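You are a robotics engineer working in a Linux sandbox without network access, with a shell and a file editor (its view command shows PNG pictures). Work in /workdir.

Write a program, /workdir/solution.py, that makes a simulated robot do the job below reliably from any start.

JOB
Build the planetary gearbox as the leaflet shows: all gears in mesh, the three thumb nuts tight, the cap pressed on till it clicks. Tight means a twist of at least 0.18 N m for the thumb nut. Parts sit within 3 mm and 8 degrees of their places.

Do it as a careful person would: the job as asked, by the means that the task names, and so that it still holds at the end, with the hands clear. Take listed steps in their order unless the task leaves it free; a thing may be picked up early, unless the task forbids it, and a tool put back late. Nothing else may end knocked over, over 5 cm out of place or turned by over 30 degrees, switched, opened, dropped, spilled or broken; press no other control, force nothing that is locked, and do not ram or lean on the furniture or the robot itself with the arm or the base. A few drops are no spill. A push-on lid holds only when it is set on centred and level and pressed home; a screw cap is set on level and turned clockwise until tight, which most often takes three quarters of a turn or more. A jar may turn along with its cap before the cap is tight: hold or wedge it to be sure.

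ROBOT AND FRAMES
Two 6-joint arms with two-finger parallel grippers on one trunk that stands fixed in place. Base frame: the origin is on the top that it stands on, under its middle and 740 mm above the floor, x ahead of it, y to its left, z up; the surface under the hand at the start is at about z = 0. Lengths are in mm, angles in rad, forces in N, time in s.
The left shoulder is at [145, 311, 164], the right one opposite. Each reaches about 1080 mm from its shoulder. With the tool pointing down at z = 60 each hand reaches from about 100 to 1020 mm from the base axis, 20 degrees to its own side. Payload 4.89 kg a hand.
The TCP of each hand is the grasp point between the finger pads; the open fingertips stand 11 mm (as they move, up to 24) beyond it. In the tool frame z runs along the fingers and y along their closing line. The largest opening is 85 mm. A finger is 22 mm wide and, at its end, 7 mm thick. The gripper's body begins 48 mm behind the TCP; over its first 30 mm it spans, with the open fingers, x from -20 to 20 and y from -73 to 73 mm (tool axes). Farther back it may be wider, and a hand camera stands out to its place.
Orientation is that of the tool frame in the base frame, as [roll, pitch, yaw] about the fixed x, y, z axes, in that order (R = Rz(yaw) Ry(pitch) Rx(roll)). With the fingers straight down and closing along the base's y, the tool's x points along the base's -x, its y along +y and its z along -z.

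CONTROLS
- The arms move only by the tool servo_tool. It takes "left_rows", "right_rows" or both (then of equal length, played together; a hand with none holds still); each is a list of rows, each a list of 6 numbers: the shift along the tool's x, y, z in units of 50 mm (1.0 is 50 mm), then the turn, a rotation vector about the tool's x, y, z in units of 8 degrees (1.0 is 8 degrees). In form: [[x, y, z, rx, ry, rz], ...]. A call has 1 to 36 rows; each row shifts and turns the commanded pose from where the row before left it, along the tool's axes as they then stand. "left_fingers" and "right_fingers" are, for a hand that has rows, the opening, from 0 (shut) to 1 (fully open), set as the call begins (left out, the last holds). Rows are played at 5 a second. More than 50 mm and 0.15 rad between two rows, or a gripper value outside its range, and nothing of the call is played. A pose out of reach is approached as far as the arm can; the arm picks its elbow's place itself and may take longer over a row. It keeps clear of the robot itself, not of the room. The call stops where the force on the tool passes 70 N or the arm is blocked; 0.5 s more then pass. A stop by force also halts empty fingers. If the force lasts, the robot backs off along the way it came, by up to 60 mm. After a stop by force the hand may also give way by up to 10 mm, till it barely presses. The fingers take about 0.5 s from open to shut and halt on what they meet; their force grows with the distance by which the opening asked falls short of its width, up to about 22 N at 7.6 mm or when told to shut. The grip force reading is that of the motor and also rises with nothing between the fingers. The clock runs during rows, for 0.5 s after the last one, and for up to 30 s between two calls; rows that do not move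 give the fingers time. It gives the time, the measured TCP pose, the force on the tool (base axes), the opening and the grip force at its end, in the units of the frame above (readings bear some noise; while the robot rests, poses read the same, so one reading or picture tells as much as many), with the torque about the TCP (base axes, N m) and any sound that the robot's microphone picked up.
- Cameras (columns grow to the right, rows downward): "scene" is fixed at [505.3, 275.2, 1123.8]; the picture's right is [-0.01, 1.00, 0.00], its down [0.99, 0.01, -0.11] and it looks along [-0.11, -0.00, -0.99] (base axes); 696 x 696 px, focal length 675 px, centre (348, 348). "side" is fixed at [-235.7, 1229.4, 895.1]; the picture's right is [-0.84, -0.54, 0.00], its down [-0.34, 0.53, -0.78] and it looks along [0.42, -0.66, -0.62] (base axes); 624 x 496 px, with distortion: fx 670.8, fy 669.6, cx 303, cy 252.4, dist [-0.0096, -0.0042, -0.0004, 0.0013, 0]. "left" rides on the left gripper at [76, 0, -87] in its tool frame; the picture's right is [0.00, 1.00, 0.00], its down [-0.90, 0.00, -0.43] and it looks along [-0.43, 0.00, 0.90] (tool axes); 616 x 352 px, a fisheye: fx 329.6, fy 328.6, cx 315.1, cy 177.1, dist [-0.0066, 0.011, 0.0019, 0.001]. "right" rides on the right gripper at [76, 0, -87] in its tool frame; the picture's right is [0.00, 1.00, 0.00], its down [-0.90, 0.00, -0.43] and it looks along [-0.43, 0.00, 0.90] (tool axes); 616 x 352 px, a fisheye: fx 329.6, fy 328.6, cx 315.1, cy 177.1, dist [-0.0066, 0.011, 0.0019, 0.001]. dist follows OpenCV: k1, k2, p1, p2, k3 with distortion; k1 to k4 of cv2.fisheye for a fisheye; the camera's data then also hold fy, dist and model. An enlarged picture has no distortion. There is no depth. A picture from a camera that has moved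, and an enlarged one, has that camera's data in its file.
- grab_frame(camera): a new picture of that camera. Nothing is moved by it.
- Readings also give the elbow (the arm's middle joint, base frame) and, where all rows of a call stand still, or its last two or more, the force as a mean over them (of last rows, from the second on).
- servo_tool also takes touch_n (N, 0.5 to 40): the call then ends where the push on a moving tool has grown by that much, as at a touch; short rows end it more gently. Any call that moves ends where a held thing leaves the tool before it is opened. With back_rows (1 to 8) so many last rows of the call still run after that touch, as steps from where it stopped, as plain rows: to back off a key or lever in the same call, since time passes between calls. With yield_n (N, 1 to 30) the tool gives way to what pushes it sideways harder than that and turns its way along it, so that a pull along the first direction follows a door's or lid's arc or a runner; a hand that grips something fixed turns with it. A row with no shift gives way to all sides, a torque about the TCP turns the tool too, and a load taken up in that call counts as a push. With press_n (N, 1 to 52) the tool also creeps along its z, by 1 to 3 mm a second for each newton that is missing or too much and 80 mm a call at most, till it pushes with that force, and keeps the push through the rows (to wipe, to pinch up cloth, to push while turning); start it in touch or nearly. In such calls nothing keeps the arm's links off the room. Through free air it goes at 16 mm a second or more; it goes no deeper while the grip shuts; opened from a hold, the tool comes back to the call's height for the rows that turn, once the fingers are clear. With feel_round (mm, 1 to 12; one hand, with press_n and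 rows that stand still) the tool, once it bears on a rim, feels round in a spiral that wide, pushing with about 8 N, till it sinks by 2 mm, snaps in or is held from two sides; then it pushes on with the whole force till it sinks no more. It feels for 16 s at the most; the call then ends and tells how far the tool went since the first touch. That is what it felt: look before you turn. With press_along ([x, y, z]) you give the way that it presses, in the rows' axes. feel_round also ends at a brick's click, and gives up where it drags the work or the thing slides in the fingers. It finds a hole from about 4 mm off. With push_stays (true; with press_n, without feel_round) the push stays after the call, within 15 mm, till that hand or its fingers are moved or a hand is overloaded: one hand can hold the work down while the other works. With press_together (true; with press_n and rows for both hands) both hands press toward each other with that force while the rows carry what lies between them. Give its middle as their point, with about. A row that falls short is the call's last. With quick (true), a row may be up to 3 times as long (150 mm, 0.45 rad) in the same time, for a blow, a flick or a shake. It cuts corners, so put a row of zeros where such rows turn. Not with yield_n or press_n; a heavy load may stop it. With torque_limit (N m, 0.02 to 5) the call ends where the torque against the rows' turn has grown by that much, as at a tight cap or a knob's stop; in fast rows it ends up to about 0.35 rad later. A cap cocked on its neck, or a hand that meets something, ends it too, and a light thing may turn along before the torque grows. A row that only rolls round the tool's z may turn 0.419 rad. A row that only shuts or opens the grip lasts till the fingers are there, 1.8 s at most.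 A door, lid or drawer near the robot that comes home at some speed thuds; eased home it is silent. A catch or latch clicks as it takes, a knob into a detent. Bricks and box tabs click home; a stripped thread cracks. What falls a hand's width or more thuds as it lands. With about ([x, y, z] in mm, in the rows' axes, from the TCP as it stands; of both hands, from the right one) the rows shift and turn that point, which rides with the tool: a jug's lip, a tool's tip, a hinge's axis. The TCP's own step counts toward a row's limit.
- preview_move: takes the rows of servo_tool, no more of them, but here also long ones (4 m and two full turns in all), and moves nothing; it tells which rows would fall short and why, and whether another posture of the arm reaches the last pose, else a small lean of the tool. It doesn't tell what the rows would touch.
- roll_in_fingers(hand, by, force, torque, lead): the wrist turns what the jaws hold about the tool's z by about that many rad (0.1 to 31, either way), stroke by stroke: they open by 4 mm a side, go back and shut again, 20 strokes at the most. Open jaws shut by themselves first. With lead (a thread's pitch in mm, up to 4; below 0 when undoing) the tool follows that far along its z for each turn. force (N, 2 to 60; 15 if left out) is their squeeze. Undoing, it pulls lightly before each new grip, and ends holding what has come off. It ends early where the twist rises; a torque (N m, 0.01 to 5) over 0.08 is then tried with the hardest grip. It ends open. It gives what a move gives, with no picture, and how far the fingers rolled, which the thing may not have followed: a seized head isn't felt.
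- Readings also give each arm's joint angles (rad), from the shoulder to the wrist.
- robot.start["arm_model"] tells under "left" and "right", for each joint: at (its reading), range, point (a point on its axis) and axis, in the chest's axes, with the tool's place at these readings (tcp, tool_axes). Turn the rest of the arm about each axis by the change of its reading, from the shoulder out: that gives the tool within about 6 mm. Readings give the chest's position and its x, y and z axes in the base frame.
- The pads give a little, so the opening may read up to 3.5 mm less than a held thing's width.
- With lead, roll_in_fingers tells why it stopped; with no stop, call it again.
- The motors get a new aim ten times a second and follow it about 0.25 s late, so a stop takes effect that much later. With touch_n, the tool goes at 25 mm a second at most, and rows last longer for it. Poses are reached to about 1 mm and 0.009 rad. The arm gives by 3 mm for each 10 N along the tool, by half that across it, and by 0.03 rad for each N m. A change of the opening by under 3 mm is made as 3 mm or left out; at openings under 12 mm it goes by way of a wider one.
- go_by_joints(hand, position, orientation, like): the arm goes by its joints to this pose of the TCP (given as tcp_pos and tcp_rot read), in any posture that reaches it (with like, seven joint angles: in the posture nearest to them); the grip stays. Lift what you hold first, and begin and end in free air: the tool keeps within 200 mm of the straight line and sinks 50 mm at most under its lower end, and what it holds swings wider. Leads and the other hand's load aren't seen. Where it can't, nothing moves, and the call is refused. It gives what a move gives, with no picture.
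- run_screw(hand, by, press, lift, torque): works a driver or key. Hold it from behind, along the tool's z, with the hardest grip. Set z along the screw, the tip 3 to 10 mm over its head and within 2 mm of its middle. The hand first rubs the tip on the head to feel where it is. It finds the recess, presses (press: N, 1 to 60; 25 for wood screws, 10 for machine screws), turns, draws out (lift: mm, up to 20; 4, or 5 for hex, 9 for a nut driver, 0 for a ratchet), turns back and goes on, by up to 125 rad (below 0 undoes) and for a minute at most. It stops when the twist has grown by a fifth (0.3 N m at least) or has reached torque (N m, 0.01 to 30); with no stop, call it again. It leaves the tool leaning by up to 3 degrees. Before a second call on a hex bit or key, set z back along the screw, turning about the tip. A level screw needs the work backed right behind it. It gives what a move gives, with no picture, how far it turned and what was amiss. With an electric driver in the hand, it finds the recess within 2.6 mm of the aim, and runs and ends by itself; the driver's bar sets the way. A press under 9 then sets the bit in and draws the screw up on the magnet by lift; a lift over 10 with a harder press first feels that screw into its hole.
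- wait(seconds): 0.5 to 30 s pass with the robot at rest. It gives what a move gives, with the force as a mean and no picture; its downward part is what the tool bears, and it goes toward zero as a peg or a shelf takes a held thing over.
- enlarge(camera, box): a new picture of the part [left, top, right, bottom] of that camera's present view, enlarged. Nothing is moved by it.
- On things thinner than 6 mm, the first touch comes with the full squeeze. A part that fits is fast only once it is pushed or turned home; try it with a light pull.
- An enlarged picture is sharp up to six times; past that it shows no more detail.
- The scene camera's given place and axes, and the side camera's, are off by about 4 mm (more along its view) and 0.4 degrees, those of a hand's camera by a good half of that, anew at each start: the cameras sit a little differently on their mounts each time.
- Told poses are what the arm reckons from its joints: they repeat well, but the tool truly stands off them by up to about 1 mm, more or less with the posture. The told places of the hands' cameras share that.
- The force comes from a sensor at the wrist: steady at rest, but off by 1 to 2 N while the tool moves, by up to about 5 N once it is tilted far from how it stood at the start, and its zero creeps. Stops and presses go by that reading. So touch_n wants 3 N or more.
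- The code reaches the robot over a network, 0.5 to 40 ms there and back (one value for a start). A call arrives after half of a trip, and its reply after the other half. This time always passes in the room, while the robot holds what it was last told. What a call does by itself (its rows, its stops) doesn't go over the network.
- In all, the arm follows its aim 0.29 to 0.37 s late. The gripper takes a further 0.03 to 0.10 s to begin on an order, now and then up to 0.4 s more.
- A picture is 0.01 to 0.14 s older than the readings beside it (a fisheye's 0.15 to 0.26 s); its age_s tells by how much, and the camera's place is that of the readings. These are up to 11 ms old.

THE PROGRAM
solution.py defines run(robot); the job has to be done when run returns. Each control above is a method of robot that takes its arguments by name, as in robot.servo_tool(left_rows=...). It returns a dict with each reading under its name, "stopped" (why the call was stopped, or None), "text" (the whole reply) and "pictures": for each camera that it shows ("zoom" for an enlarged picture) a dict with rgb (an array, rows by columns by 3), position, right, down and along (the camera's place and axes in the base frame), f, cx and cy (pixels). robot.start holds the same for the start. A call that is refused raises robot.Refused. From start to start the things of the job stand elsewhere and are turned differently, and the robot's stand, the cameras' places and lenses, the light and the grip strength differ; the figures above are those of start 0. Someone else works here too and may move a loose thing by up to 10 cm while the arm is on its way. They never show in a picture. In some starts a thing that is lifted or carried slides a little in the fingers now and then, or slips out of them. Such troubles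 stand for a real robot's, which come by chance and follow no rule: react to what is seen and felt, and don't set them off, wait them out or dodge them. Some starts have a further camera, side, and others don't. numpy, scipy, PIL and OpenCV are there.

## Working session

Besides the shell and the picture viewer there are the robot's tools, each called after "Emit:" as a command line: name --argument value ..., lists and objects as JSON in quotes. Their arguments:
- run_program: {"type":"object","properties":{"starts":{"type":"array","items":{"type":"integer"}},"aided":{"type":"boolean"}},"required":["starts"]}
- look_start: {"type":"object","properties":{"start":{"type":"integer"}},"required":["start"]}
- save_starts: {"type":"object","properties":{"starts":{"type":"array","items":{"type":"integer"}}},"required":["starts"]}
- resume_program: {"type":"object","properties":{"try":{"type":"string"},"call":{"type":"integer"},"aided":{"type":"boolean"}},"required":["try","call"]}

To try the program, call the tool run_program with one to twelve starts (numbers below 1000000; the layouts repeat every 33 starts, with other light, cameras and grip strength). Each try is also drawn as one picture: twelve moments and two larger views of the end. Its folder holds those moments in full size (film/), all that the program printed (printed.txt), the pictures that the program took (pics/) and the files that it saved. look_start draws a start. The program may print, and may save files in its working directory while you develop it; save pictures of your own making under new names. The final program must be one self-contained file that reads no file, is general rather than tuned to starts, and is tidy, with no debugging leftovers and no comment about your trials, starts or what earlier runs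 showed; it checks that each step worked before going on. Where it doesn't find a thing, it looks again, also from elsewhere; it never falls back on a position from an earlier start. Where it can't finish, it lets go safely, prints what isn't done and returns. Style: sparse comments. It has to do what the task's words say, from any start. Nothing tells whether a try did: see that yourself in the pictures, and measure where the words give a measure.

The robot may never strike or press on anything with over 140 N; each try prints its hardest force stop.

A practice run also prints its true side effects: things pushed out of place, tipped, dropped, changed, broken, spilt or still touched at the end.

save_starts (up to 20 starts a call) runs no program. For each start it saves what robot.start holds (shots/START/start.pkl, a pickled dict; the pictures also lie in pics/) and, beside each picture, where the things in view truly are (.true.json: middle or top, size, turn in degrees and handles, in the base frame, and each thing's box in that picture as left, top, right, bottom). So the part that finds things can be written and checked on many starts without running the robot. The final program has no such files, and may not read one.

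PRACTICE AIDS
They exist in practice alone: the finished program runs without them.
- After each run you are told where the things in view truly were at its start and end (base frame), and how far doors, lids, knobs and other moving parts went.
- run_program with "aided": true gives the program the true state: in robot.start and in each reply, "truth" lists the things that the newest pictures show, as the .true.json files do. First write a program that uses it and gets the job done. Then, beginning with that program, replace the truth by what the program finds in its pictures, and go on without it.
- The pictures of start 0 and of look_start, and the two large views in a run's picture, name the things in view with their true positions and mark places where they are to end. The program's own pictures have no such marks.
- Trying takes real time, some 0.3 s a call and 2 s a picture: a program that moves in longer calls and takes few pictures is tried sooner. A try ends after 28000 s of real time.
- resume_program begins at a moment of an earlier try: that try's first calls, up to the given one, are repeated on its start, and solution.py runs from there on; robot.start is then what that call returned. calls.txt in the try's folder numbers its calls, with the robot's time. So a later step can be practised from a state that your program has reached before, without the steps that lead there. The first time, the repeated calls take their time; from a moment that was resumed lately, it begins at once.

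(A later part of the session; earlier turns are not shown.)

Emit:
run_program --starts '[1]' --aided true

```text
start 1: the program ran to its end; ended at 0 s after 10 calls; force stops 0; side effects: none; picture: runs/003_start1/film.png
truly, at the start (base frame, mm): gearbox base middle [325.0, 91.0, 54.0], turned -89.0 degrees; ring gear middle [255.0, 263.0, 12.0], turned -93.0 degrees; ring gear middle [258.0, 452.0, 12.0], turned -27.0 degrees; output carrier middle [119.0, 181.0, 24.0], turned -164.0 degrees; middle carrier middle [173.0, -52.0, 20.0], turned -150.0 degrees; planet gear middle [369.0, -137.0, 9.0], turned 149.0 degrees; planet gear middle [444.0, 83.0, 9.0], turned 175.0 degrees; planet gear middle [470.0, -140.0, 9.0], turned -58.0 degrees; planet gear middle [440.0, -260.0, 9.0], turned 110.0 degrees; planet gear middle [280.0, -264.0, 9.0], turned -44.0 degrees; planet gear middle [306.0, -99.0, 9.0], turned -163.0 degrees; sun gear middle [159.0, -150.0, 28.0], turned -136.0 degrees; gearbox lid middle [429.0, 353.0, 8.0], turned -7.0 degrees; ball bearing middle [560.0, 377.0, 4.0], turned -59.0 degrees; ball bearing middle [519.0, 172.0, 4.0], turned -17.0 degrees; gearbox crank middle [592.0, -141.0, 16.0], turned -73.0 degrees
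truly, at the end (base frame, mm): gearbox base middle [325.0, 91.0, 54.0], turned -89.0 degrees; ring gear middle [255.0, 263.0, 12.0], turned -93.0 degrees; ring gear middle [258.0, 452.0, 12.0], turned -27.0 degrees; output carrier middle [119.0, 181.0, 24.0], turned -164.0 degrees; middle carrier middle [173.0, -52.0, 20.0], turned -150.0 degrees; planet gear middle [369.0, -137.0, 9.0], turned 149.0 degrees; planet gear middle [444.0, 83.0, 9.0], turned 175.0 degrees; planet gear middle [470.0, -140.0, 9.0], turned -58.0 degrees; planet gear middle [440.0, -260.0, 9.0], turned 110.0 degrees; planet gear middle [280.0, -264.0, 9.0], turned -44.0 degrees; planet gear middle [306.0, -99.0, 9.0], turned -163.0 degrees; sun gear middle [159.0, -150.0, 28.0], turned -136.0 degrees; gearbox lid middle [429.0, 353.0, 8.0], turned -7.0 degrees; ball bearing middle [560.0, 377.0, 4.0], turned -59.0 degrees; ball bearing middle [519.0, 172.0, 4.0], turned -17.0 degrees; gearbox crank middle [592.0, -141.0, 16.0], turned -73.0 degrees
([ 140.3,  137.3, 1138.4]), 'right': array([-0.3271, -0.945 ,  0.    ]), 'down': array([-0.9224,  0.3193, -0.2173]), 'along': array([ 0.2053, -0.0711, -0.9761]), 'f': 4035.7, 'cx': 916.4, 'cy': 1525.4, 'age_s': 0.028, 'rgb': (696, 696, 3)}
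0.7197964191436768 5.80 times; it has an f, cx and cy of its own {'position': array([ 140.3,  137.3, 1138.4]), 'right': array([-0.3271, -0.945 ,  0.    ]), 'down': array([-0.9224,  0.3193, -0.2173]), 'along': array([ 0.2053, -0.0711, -0.9761]), 'f': 4035.7, 'cx': 423.4, 'cy': 1699.4, 'age_s': 0.048, 'rgb': (696, 696, 3)}
0.8175051212310791 5.80 times; it has an f, cx and cy of its own {'position': array([ 140.3,  137.3, 1138.4]), 'right': array([-0.3271, -0.945 ,  0.    ]), 'down': array([-0.9224,  0.3193, -0.2173]), 'along': array([ 0.2053, -0.0711, -0.9761]), 'f': 4035.7, 'cx': 1380.4, 'cy': 1003.4, 'age_s': 0.035, 'rgb': (696, 696, 3)}
0.6964266300201416 5.80 times; it has an f, cx and cy of its own {'position': array([ 140.3,  137.3, 1138.4]), 'right': array([-0.3271, -0.945 ,  0.    ]), 'down': array([-0.9224,  0.3193, -0.2173]), 'along': array([ 0.2053, -0.0711, -0.9761]), 'f': 4035.7, 'cx': 858.4, 'cy': 1177.4, 'age_s': 0.032, 'rgb': (696, 696, 3)}
0.7389397621154785 5.80 times; it has an f, cx and cy of its own {'position': array([ 140.3,  137.3, 1138.4]), 'right': array([-0.3271, -0.945 ,  0.    ]), 'down': array([-0.9224,  0.3193, -0.2173]), 'along': array([ 0.2053, -0.0711, -0.9761]), 'f': 4035.7, 'cx': 423.4, 'cy': 1351.4, 'age_s': 0.018, 'rgb': (696, 696, 3)}
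0.8697764873504639 5.80 times; it has an f, cx and cy of its own {'position': array([ 140.3,  137.3, 1138.4]), 'right': array([-0.3271, -0.945 ,  0.    ]), 'down': array([-0.9224,  0.3193, -0.2173]), 'along': array([ 0.2053, -0.0711, -0.9761]), 'f': 4035.7, 'cx': 394.4, 'cy': 162.4, 'age_s': 0.038, 'rgb': (696, 696, 3)}
0.820965051651001 6.33 times; it has an f, cx and cy of its own {'position': array([ 140.3,  137.3, 1138.4]), 'right': array([-0.3271, -0.945 ,  0.    ]), 'down': array([-0.9224,  0.3193, -0.2173]), 'along': array([ 0.2053, -0.0711, -0.9761]), 'f': 4402.5, 'cx': 1442.6, 'cy': 145.5, 'age_s': 0.035, 'rgb': (696, 696, 3)}
0.8292465209960938 6.33 times; it has an f, cx and cy of its own {'position': array([ 140.3,  137.3, 1138.4]), 'right': array([-0.3271, -0.945 ,  0.    ]), 'down': array([-0.9224,  0.3193, -0.2173]), 'along': array([ 0.2053, -0.0711, -0.9761]), 'f': 4402.5, 'cx': -202.5, 'cy': 335.3, 'age_s': 0.022, 'rgb': (696, 696, 3)}
```

```bash
cd /workdir; ls -R runs/003_start1; cat runs/003_start1/calls.txt; python3 -c "
from PIL import Image
import glob
fs=sorted(glob.glob('runs/003_start1/pics/*zoom*.png'))
print(fs)
W=Image.new('RGB',(696*3,696*2))
for i,f in enumerate(fs[1:7]): W.paste(Image.open(f),(696*(i%3),696*(i//3)))
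W.save('view/leaf.png')
W=Image.new('RGB',(696*3,696))
for i,f in enumerate(fs[7:]): W.paste(Image.open(f),(696*(i%3),696*(i//3)))
W.save('view/parts.png')
"
```

```text
runs/003_start1:
calls.txt
film
film.png
pics
printed.txt
solution.py

runs/003_start1/film:
00_0s.png
01_0s.png
02_0s.png
03_0s.png
04_0s.png
05_0s.png
06_0s.png
07_0s.png
08_0s.png
09_0s.png
10_0s.png
11_0s.png

runs/003_start1/pics:
000_left.json
000_left.png
000_right.json
000_right.png
000_scene.json
000_scene.png
000_side.json
000_side.png
001_zoom.json
001_zoom.png
002_zoom.json
002_zoom.png
003_zoom.json
003_zoom.png
004_zoom.json
004_zoom.png
005_zoom.json
005_zoom.png
006_zoom.json
006_zoom.png
007_zoom.json
007_zoom.png
008_zoom.json
008_zoom.png
009_zoom.json
009_zoom.png
010_zoom.json
010_zoom.png
1 0.1 s enlarge
2 0.1 s enlarge
3 0.1 s enlarge
4 0.1 s enlarge
5 0.1 s enlarge
6 0.2 s enlarge
7 0.2 s enlarge
8 0.2 s enlarge
9 0.2 s enlarge
10 0.3 s enlarge
['runs/003_start1/pics/001_zoom.png', 'runs/003_start1/pics/002_zoom.png', 'runs/003_start1/pics/003_zoom.png', 'runs/003_start1/pics/004_zoom.png', 'runs/003_start1/pics/005_zoom.png', 'runs/003_start1/pics/006_zoom.png', 'runs/003_start1/pics/007_zoom.png', 'runs/003_start1/pics/008_zoom.png', 'runs/003_start1/pics/009_zoom.png', 'runs/003_start1/pics/010_zoom.png']
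```

View /workdir/view/leaf.png

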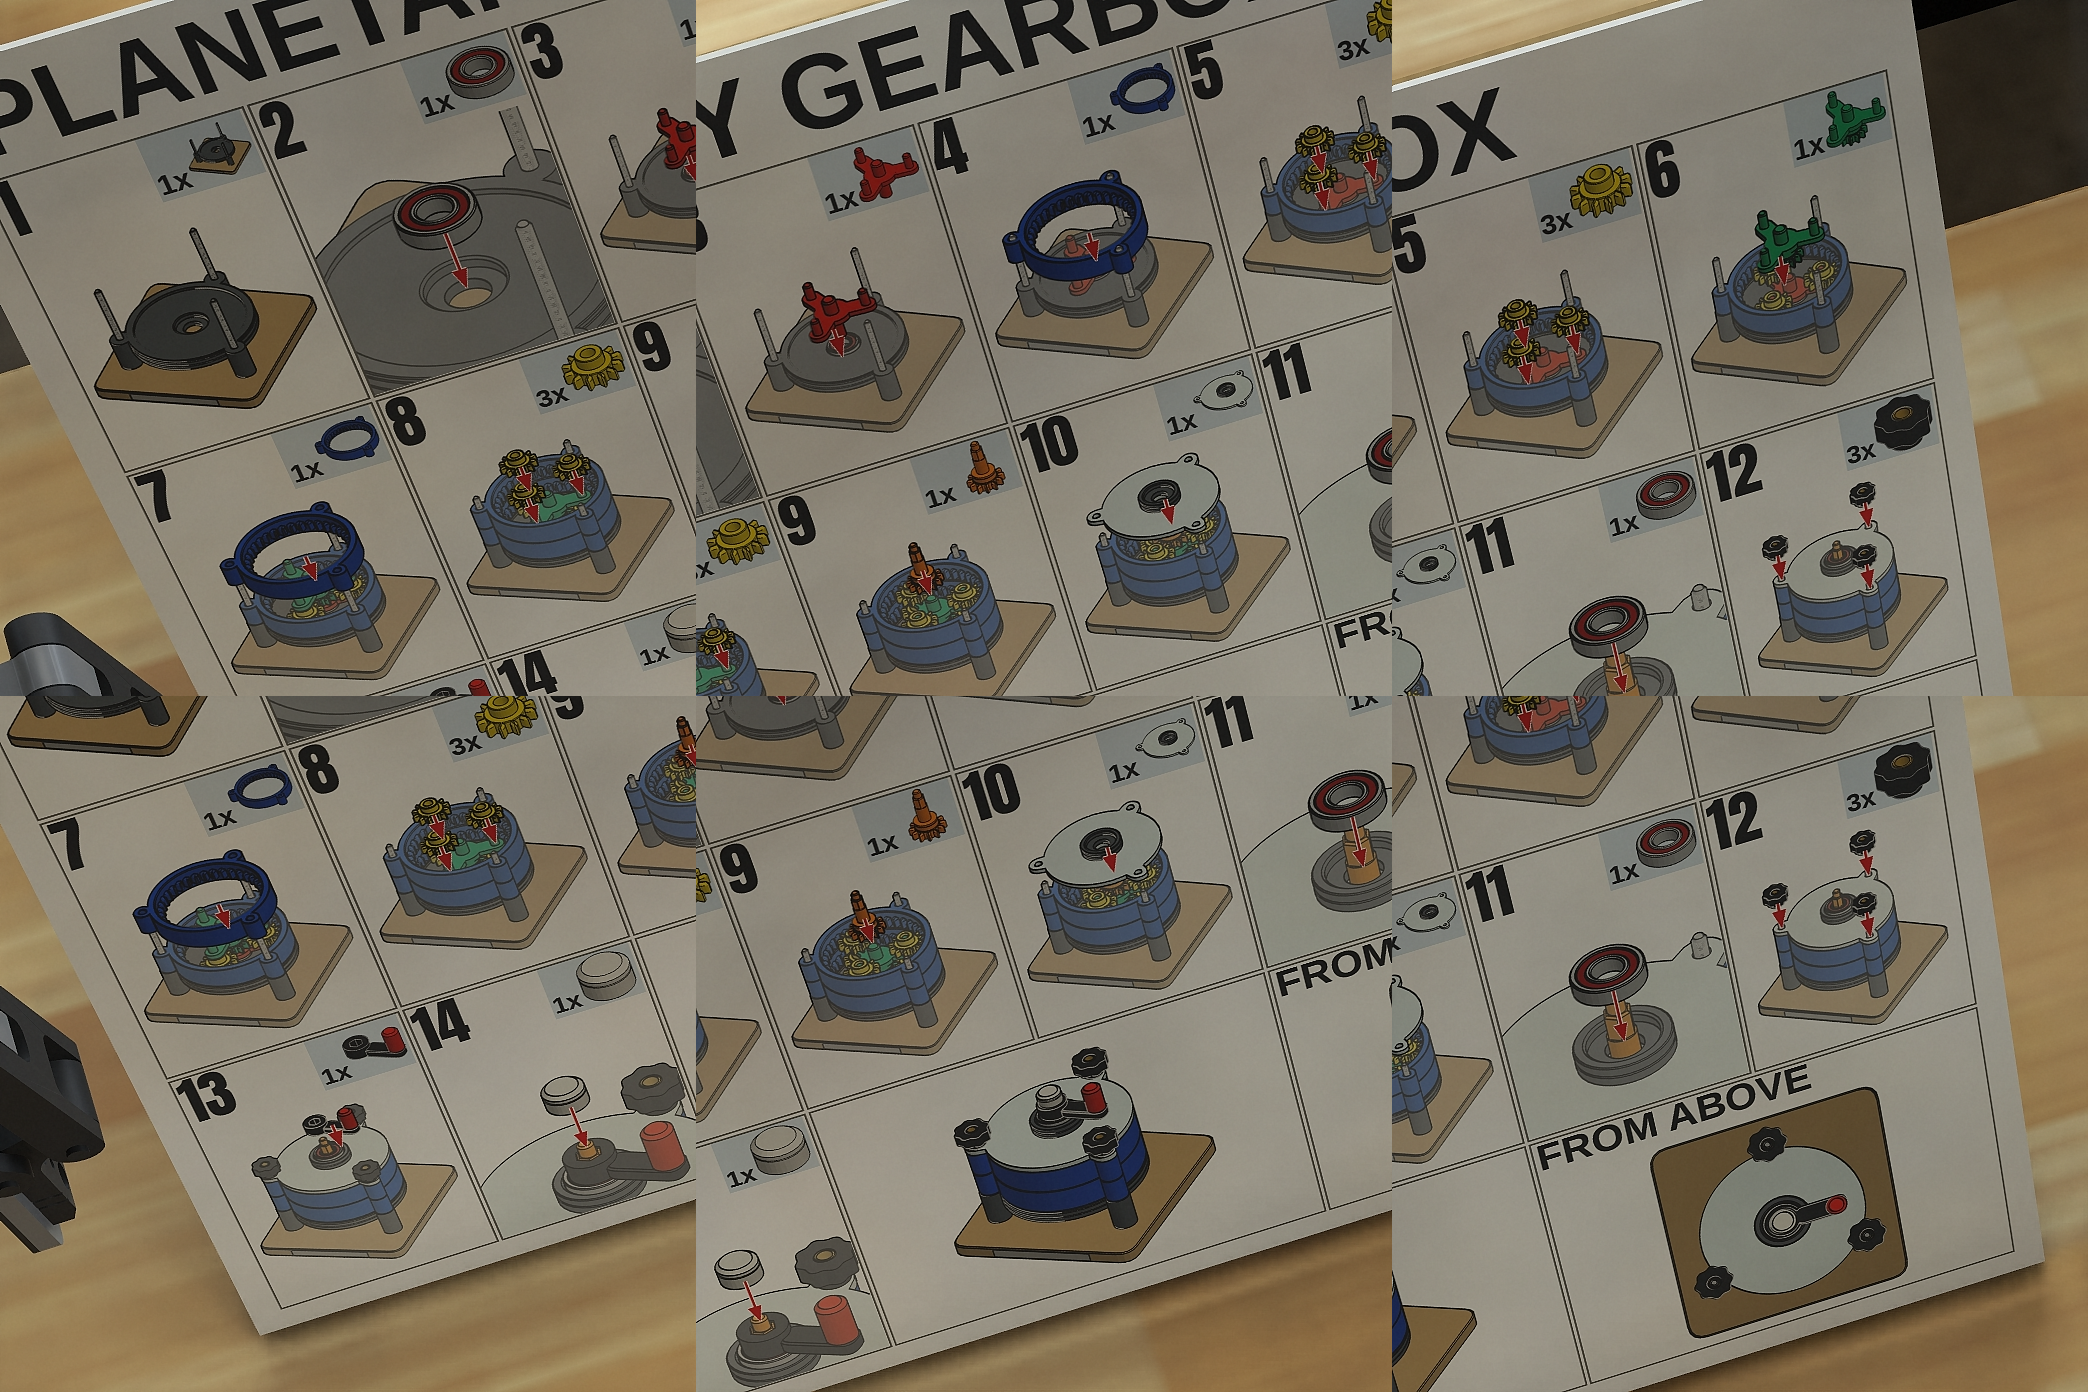

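View /workdir/view/parts.png

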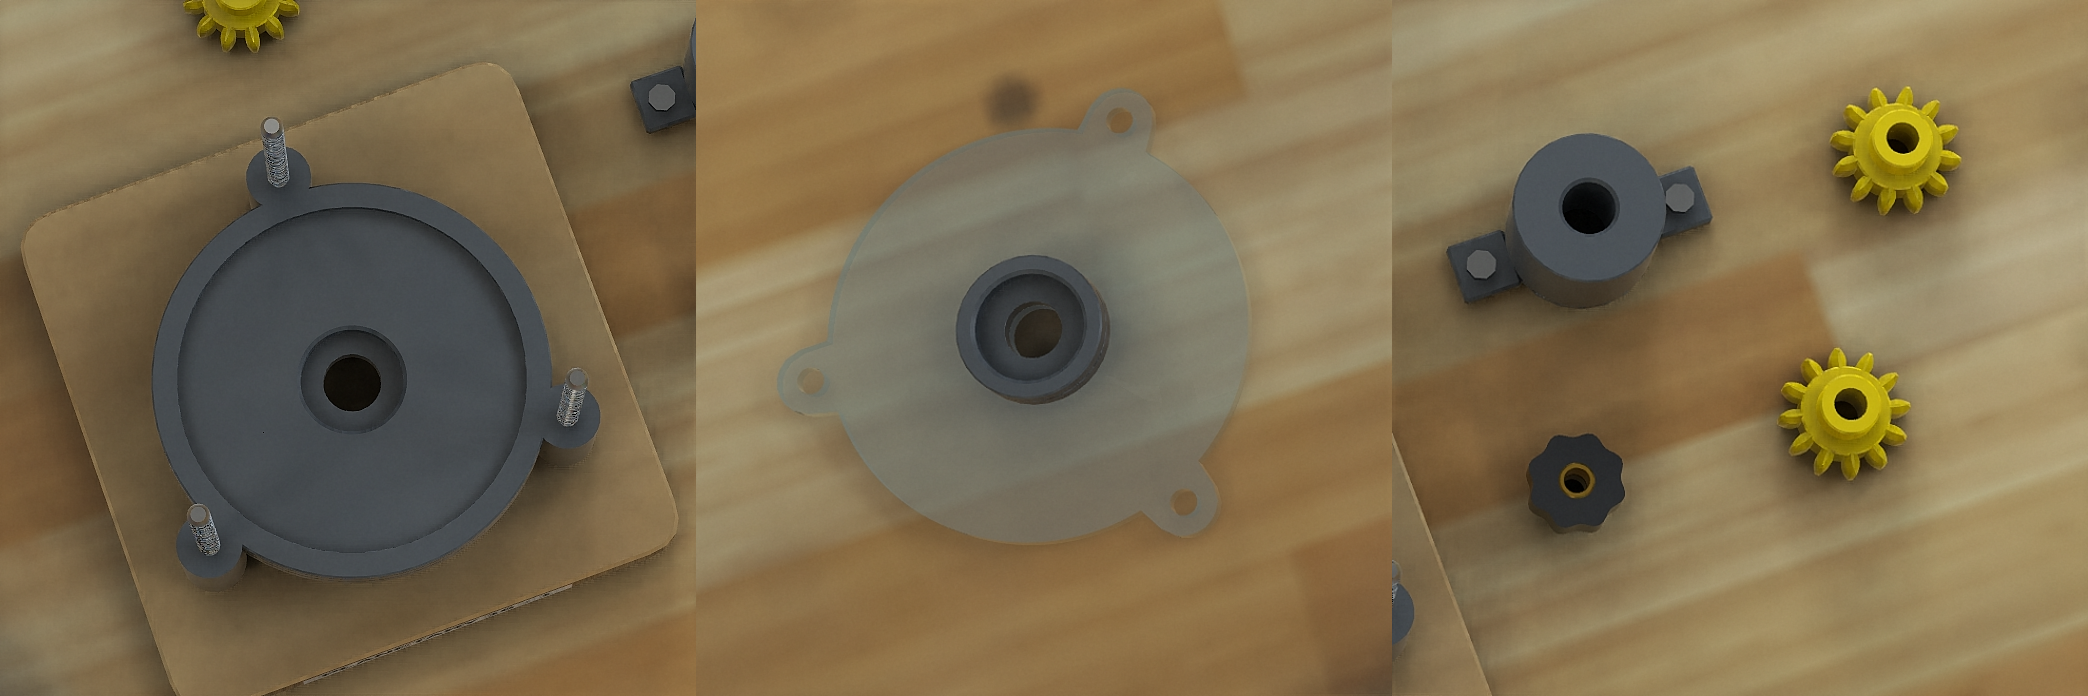

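```bash
cd /workdir; cat > solution.py <<'EOF'
import numpy as np, time
from PIL import Image
def proj(p,X):
    d=np.array(X)-p['position']
    z=d@p['along']
    return p['cx']+p['f']*(d@p['right'])/z, p['cy']+p['f']*(d@p['down'])/z, z
def run(robot):
    print(robot.start['truth'])
    pts=[(119,181,24),(173,-52,20),(159,-150,28),(592,-141,16),(255,263,12),(519,172,4),(325,91,54),(369,-137,9),(306,-180,5)]
    for cam in ('scene','side'):
        W=Image.new('RGB',(696*3,696*3))
        for i,X in enumerate(pts):
            u,v,z=proj(robot.start['pictures'][cam],X)
            h=40 if i not in (4,6) else 55
            r=robot.enlarge(camera=cam,box=[u-h,v-h,u+h,v+h])
            p=r['pictures']['zoom']
            W.paste(Image.fromarray(p['rgb']),(696*(i%3),696*(i//3)))
        W.save(f'all_{cam}.png')
    print(r.keys(), r.get('truth'))
EOF

```

```text
(no output)
```

Emit:
run_program --starts '[1]' --aided true

```text
start 1: the program ran to its end; ended at 3 s after 18 calls; force stops 0; side effects: none; picture: runs/004_start1/film.png
truly, at the start (base frame, mm): gearbox base middle [325.0, 91.0, 54.0], turned -89.0 degrees; ring gear middle [255.0, 263.0, 12.0], turned -93.0 degrees; ring gear middle [258.0, 452.0, 12.0], turned -27.0 degrees; output carrier middle [119.0, 181.0, 24.0], turned -164.0 degrees; middle carrier middle [173.0, -52.0, 20.0], turned -150.0 degrees; planet gear middle [369.0, -137.0, 9.0], turned 149.0 degrees; planet gear middle [444.0, 83.0, 9.0], turned 175.0 degrees; planet gear middle [470.0, -140.0, 9.0], turned -58.0 degrees; planet gear middle [440.0, -260.0, 9.0], turned 110.0 degrees; planet gear middle [280.0, -264.0, 9.0], turned -44.0 degrees; planet gear middle [306.0, -99.0, 9.0], turned -163.0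 degrees; sun gear middle [159.0, -150.0, 28.0], turned -136.0 degrees; gearbox lid middle [429.0, 353.0, 8.0], turned -7.0 degrees; ball bearing middle [560.0, 377.0, 4.0], turned -59.0 degrees; ball bearing middle [519.0, 172.0, 4.0], turned -17.0 degrees; gearbox crank middle [592.0, -141.0, 16.0], turned -73.0 degrees
truly, at the end (base frame, mm): gearbox base middle [325.0, 91.0, 54.0], turned -89.0 degrees; ring gear middle [255.0, 263.0, 12.0], turned -93.0 degrees; ring gear middle [258.0, 452.0, 12.0], turned -27.0 degrees; output carrier middle [119.0, 181.0, 24.0], turned -164.0 degrees; middle carrier middle [173.0, -52.0, 20.0], turned -150.0 degrees; planet gear middle [369.0, -137.0, 9.0], turned 149.0 degrees; planet gear middle [444.0, 83.0, 9.0], turned 175.0 degrees; planet gear middle [470.0, -140.0, 9.0], turned -58.0 degrees; planet gear middle [440.0, -260.0, 9.0], turned 110.0 degrees; planet gear middle [280.0, -264.0, 9.0], turned -44.0 degrees; planet gear middle [306.0, -99.0, 9.0], turned -163.0 degrees; sun gear middle [159.0, -150.0, 28.0], turned -136.0 degrees; gearbox lid middle [429.0, 353.0, 8.0], turned -7.0 degrees; ball bearing middle [560.0, 377.0, 4.0], turned -59.0 degrees; ball bearing middle [519.0, 172.0, 4.0], turned -17.0 degrees; gearbox crank middle [592.0, -141.0, 16.0], turned -73.0 degrees
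8.0], 'yaw': -17.0, 'tilt': 0, 'foot_top_z': [0.0, 8.0]}, {'name': 'gearbox crank', 'centre': [592.0, -141.0, 16.0], 'size': [54.0, 22.0, 32.0], 'yaw': -73.0, 'tilt': 0, 'foot_top_z': [0.0, 32.0]}]
dict_keys(['stopped', 'text', '6.19 times; it has an f, cx and cy of its own', 'truth', 'pictures']) [{'name': 'gearbox base', 'centre': [325.0, 91.0, 54.0], 'size': [150.0, 150.0, 109.0], 'yaw': -89.0, 'tilt': 0, 'foot_top_z': [0.0, 109.0]}, {'name': 'ring gear', 'centre': [255.0, 263.0, 12.0], 'size': [121.0, 124.0, 24.0], 'yaw': -93.0, 'tilt': 0, 'foot_top_z': [0.0, 24.0]}, {'name': 'ring gear', 'centre': [258.0, 452.0, 12.0], 'size': [121.0, 124.0, 24.0], 'yaw': -27.0, 'tilt': 0, 'foot_top_z': [0.0, 24.0]}, {'name': 'output carrier', 'centre': [119.0, 181.0, 24.0], 'size': [68.0, 61.0, 47.0], 'yaw': -164.0, 'tilt': 0, 'foot_top_z': [0.0, 47.0]}, {'name': 'middle carrier', 'centre': [173.0, -52.0, 20.0], 'size': [68.0, 61.0, 40.0], 'yaw': -150.0, 'tilt': 0, 'foot_top_z': [0.0, 40.0]}, {'name': 'planet gear', 'centre': [369.0, -137.0, 9.0], 'size': [34.0, 34.0, 18.0], 'yaw': 149.0, 'tilt': 0, 'foot_top_z': [0.0, 18.0]}, {'name': 'planet gear', 'centre': [444.0, 83.0, 9.0], 'size': [34.0, 34.0, 18.0], 'yaw': 175.0, 'tilt': 0, 'foot_top_z': [0.0, 18.0]}, {'name': 'planet gear', 'centre': [470.0, -140.0, 9.0], 'size': [34.0, 34.0, 18.0], 'yaw': -58.0, 'tilt': 0, 'foot_top_z': [0.0, 18.0]}, {'name': 'planet gear', 'centre': [440.0, -260.0, 9.0], 'size': [34.0, 34.0, 18.0], 'yaw': 110.0, 'tilt': 0, 'foot_top_z': [0.0, 18.0]}, {'name': 'planet gear', 'centre': [280.0, -264.0, 9.0], 'size': [34.0, 34.0, 18.0], 'yaw': -44.0, 'tilt': 0, 'foot_top_z': [0.0, 18.0]}, {'name': 'planet gear', 'centre': [306.0, -99.0, 9.0], 'size': [34.0, 34.0, 18.0], 'yaw': -163.0, 'tilt': 0, 'foot_top_z':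 [0.0, 18.0]}, {'name': 'sun gear', 'centre': [159.0, -150.0, 28.0], 'size': [34.0, 34.0, 56.0], 'yaw': -136.0, 'tilt': 0, 'foot_top_z': [0.0, 56.0]}, {'name': 'gearbox lid', 'centre': [429.0, 353.0, 8.0], 'size': [121.0, 124.0, 15.0], 'yaw': -7.0, 'tilt': 0, 'foot_top_z': [0.0, 15.0]}, {'name': 'ball bearing', 'centre': [560.0, 377.0, 4.0], 'size': [28.0, 28.0, 8.0], 'yaw': -59.0, 'tilt': 0, 'foot_top_z': [0.0, 8.0]}, {'name': 'ball bearing', 'centre': [519.0, 172.0, 4.0], 'size': [28.0, 28.0, 8.0], 'yaw': -17.0, 'tilt': 0, 'foot_top_z': [0.0, 8.0]}, {'name': 'gearbox crank', 'centre': [592.0, -141.0, 16.0], 'size': [54.0, 22.0, 32.0], 'yaw': -73.0, 'tilt': 0, 'foot_top_z': [0.0, 32.0]}]
```

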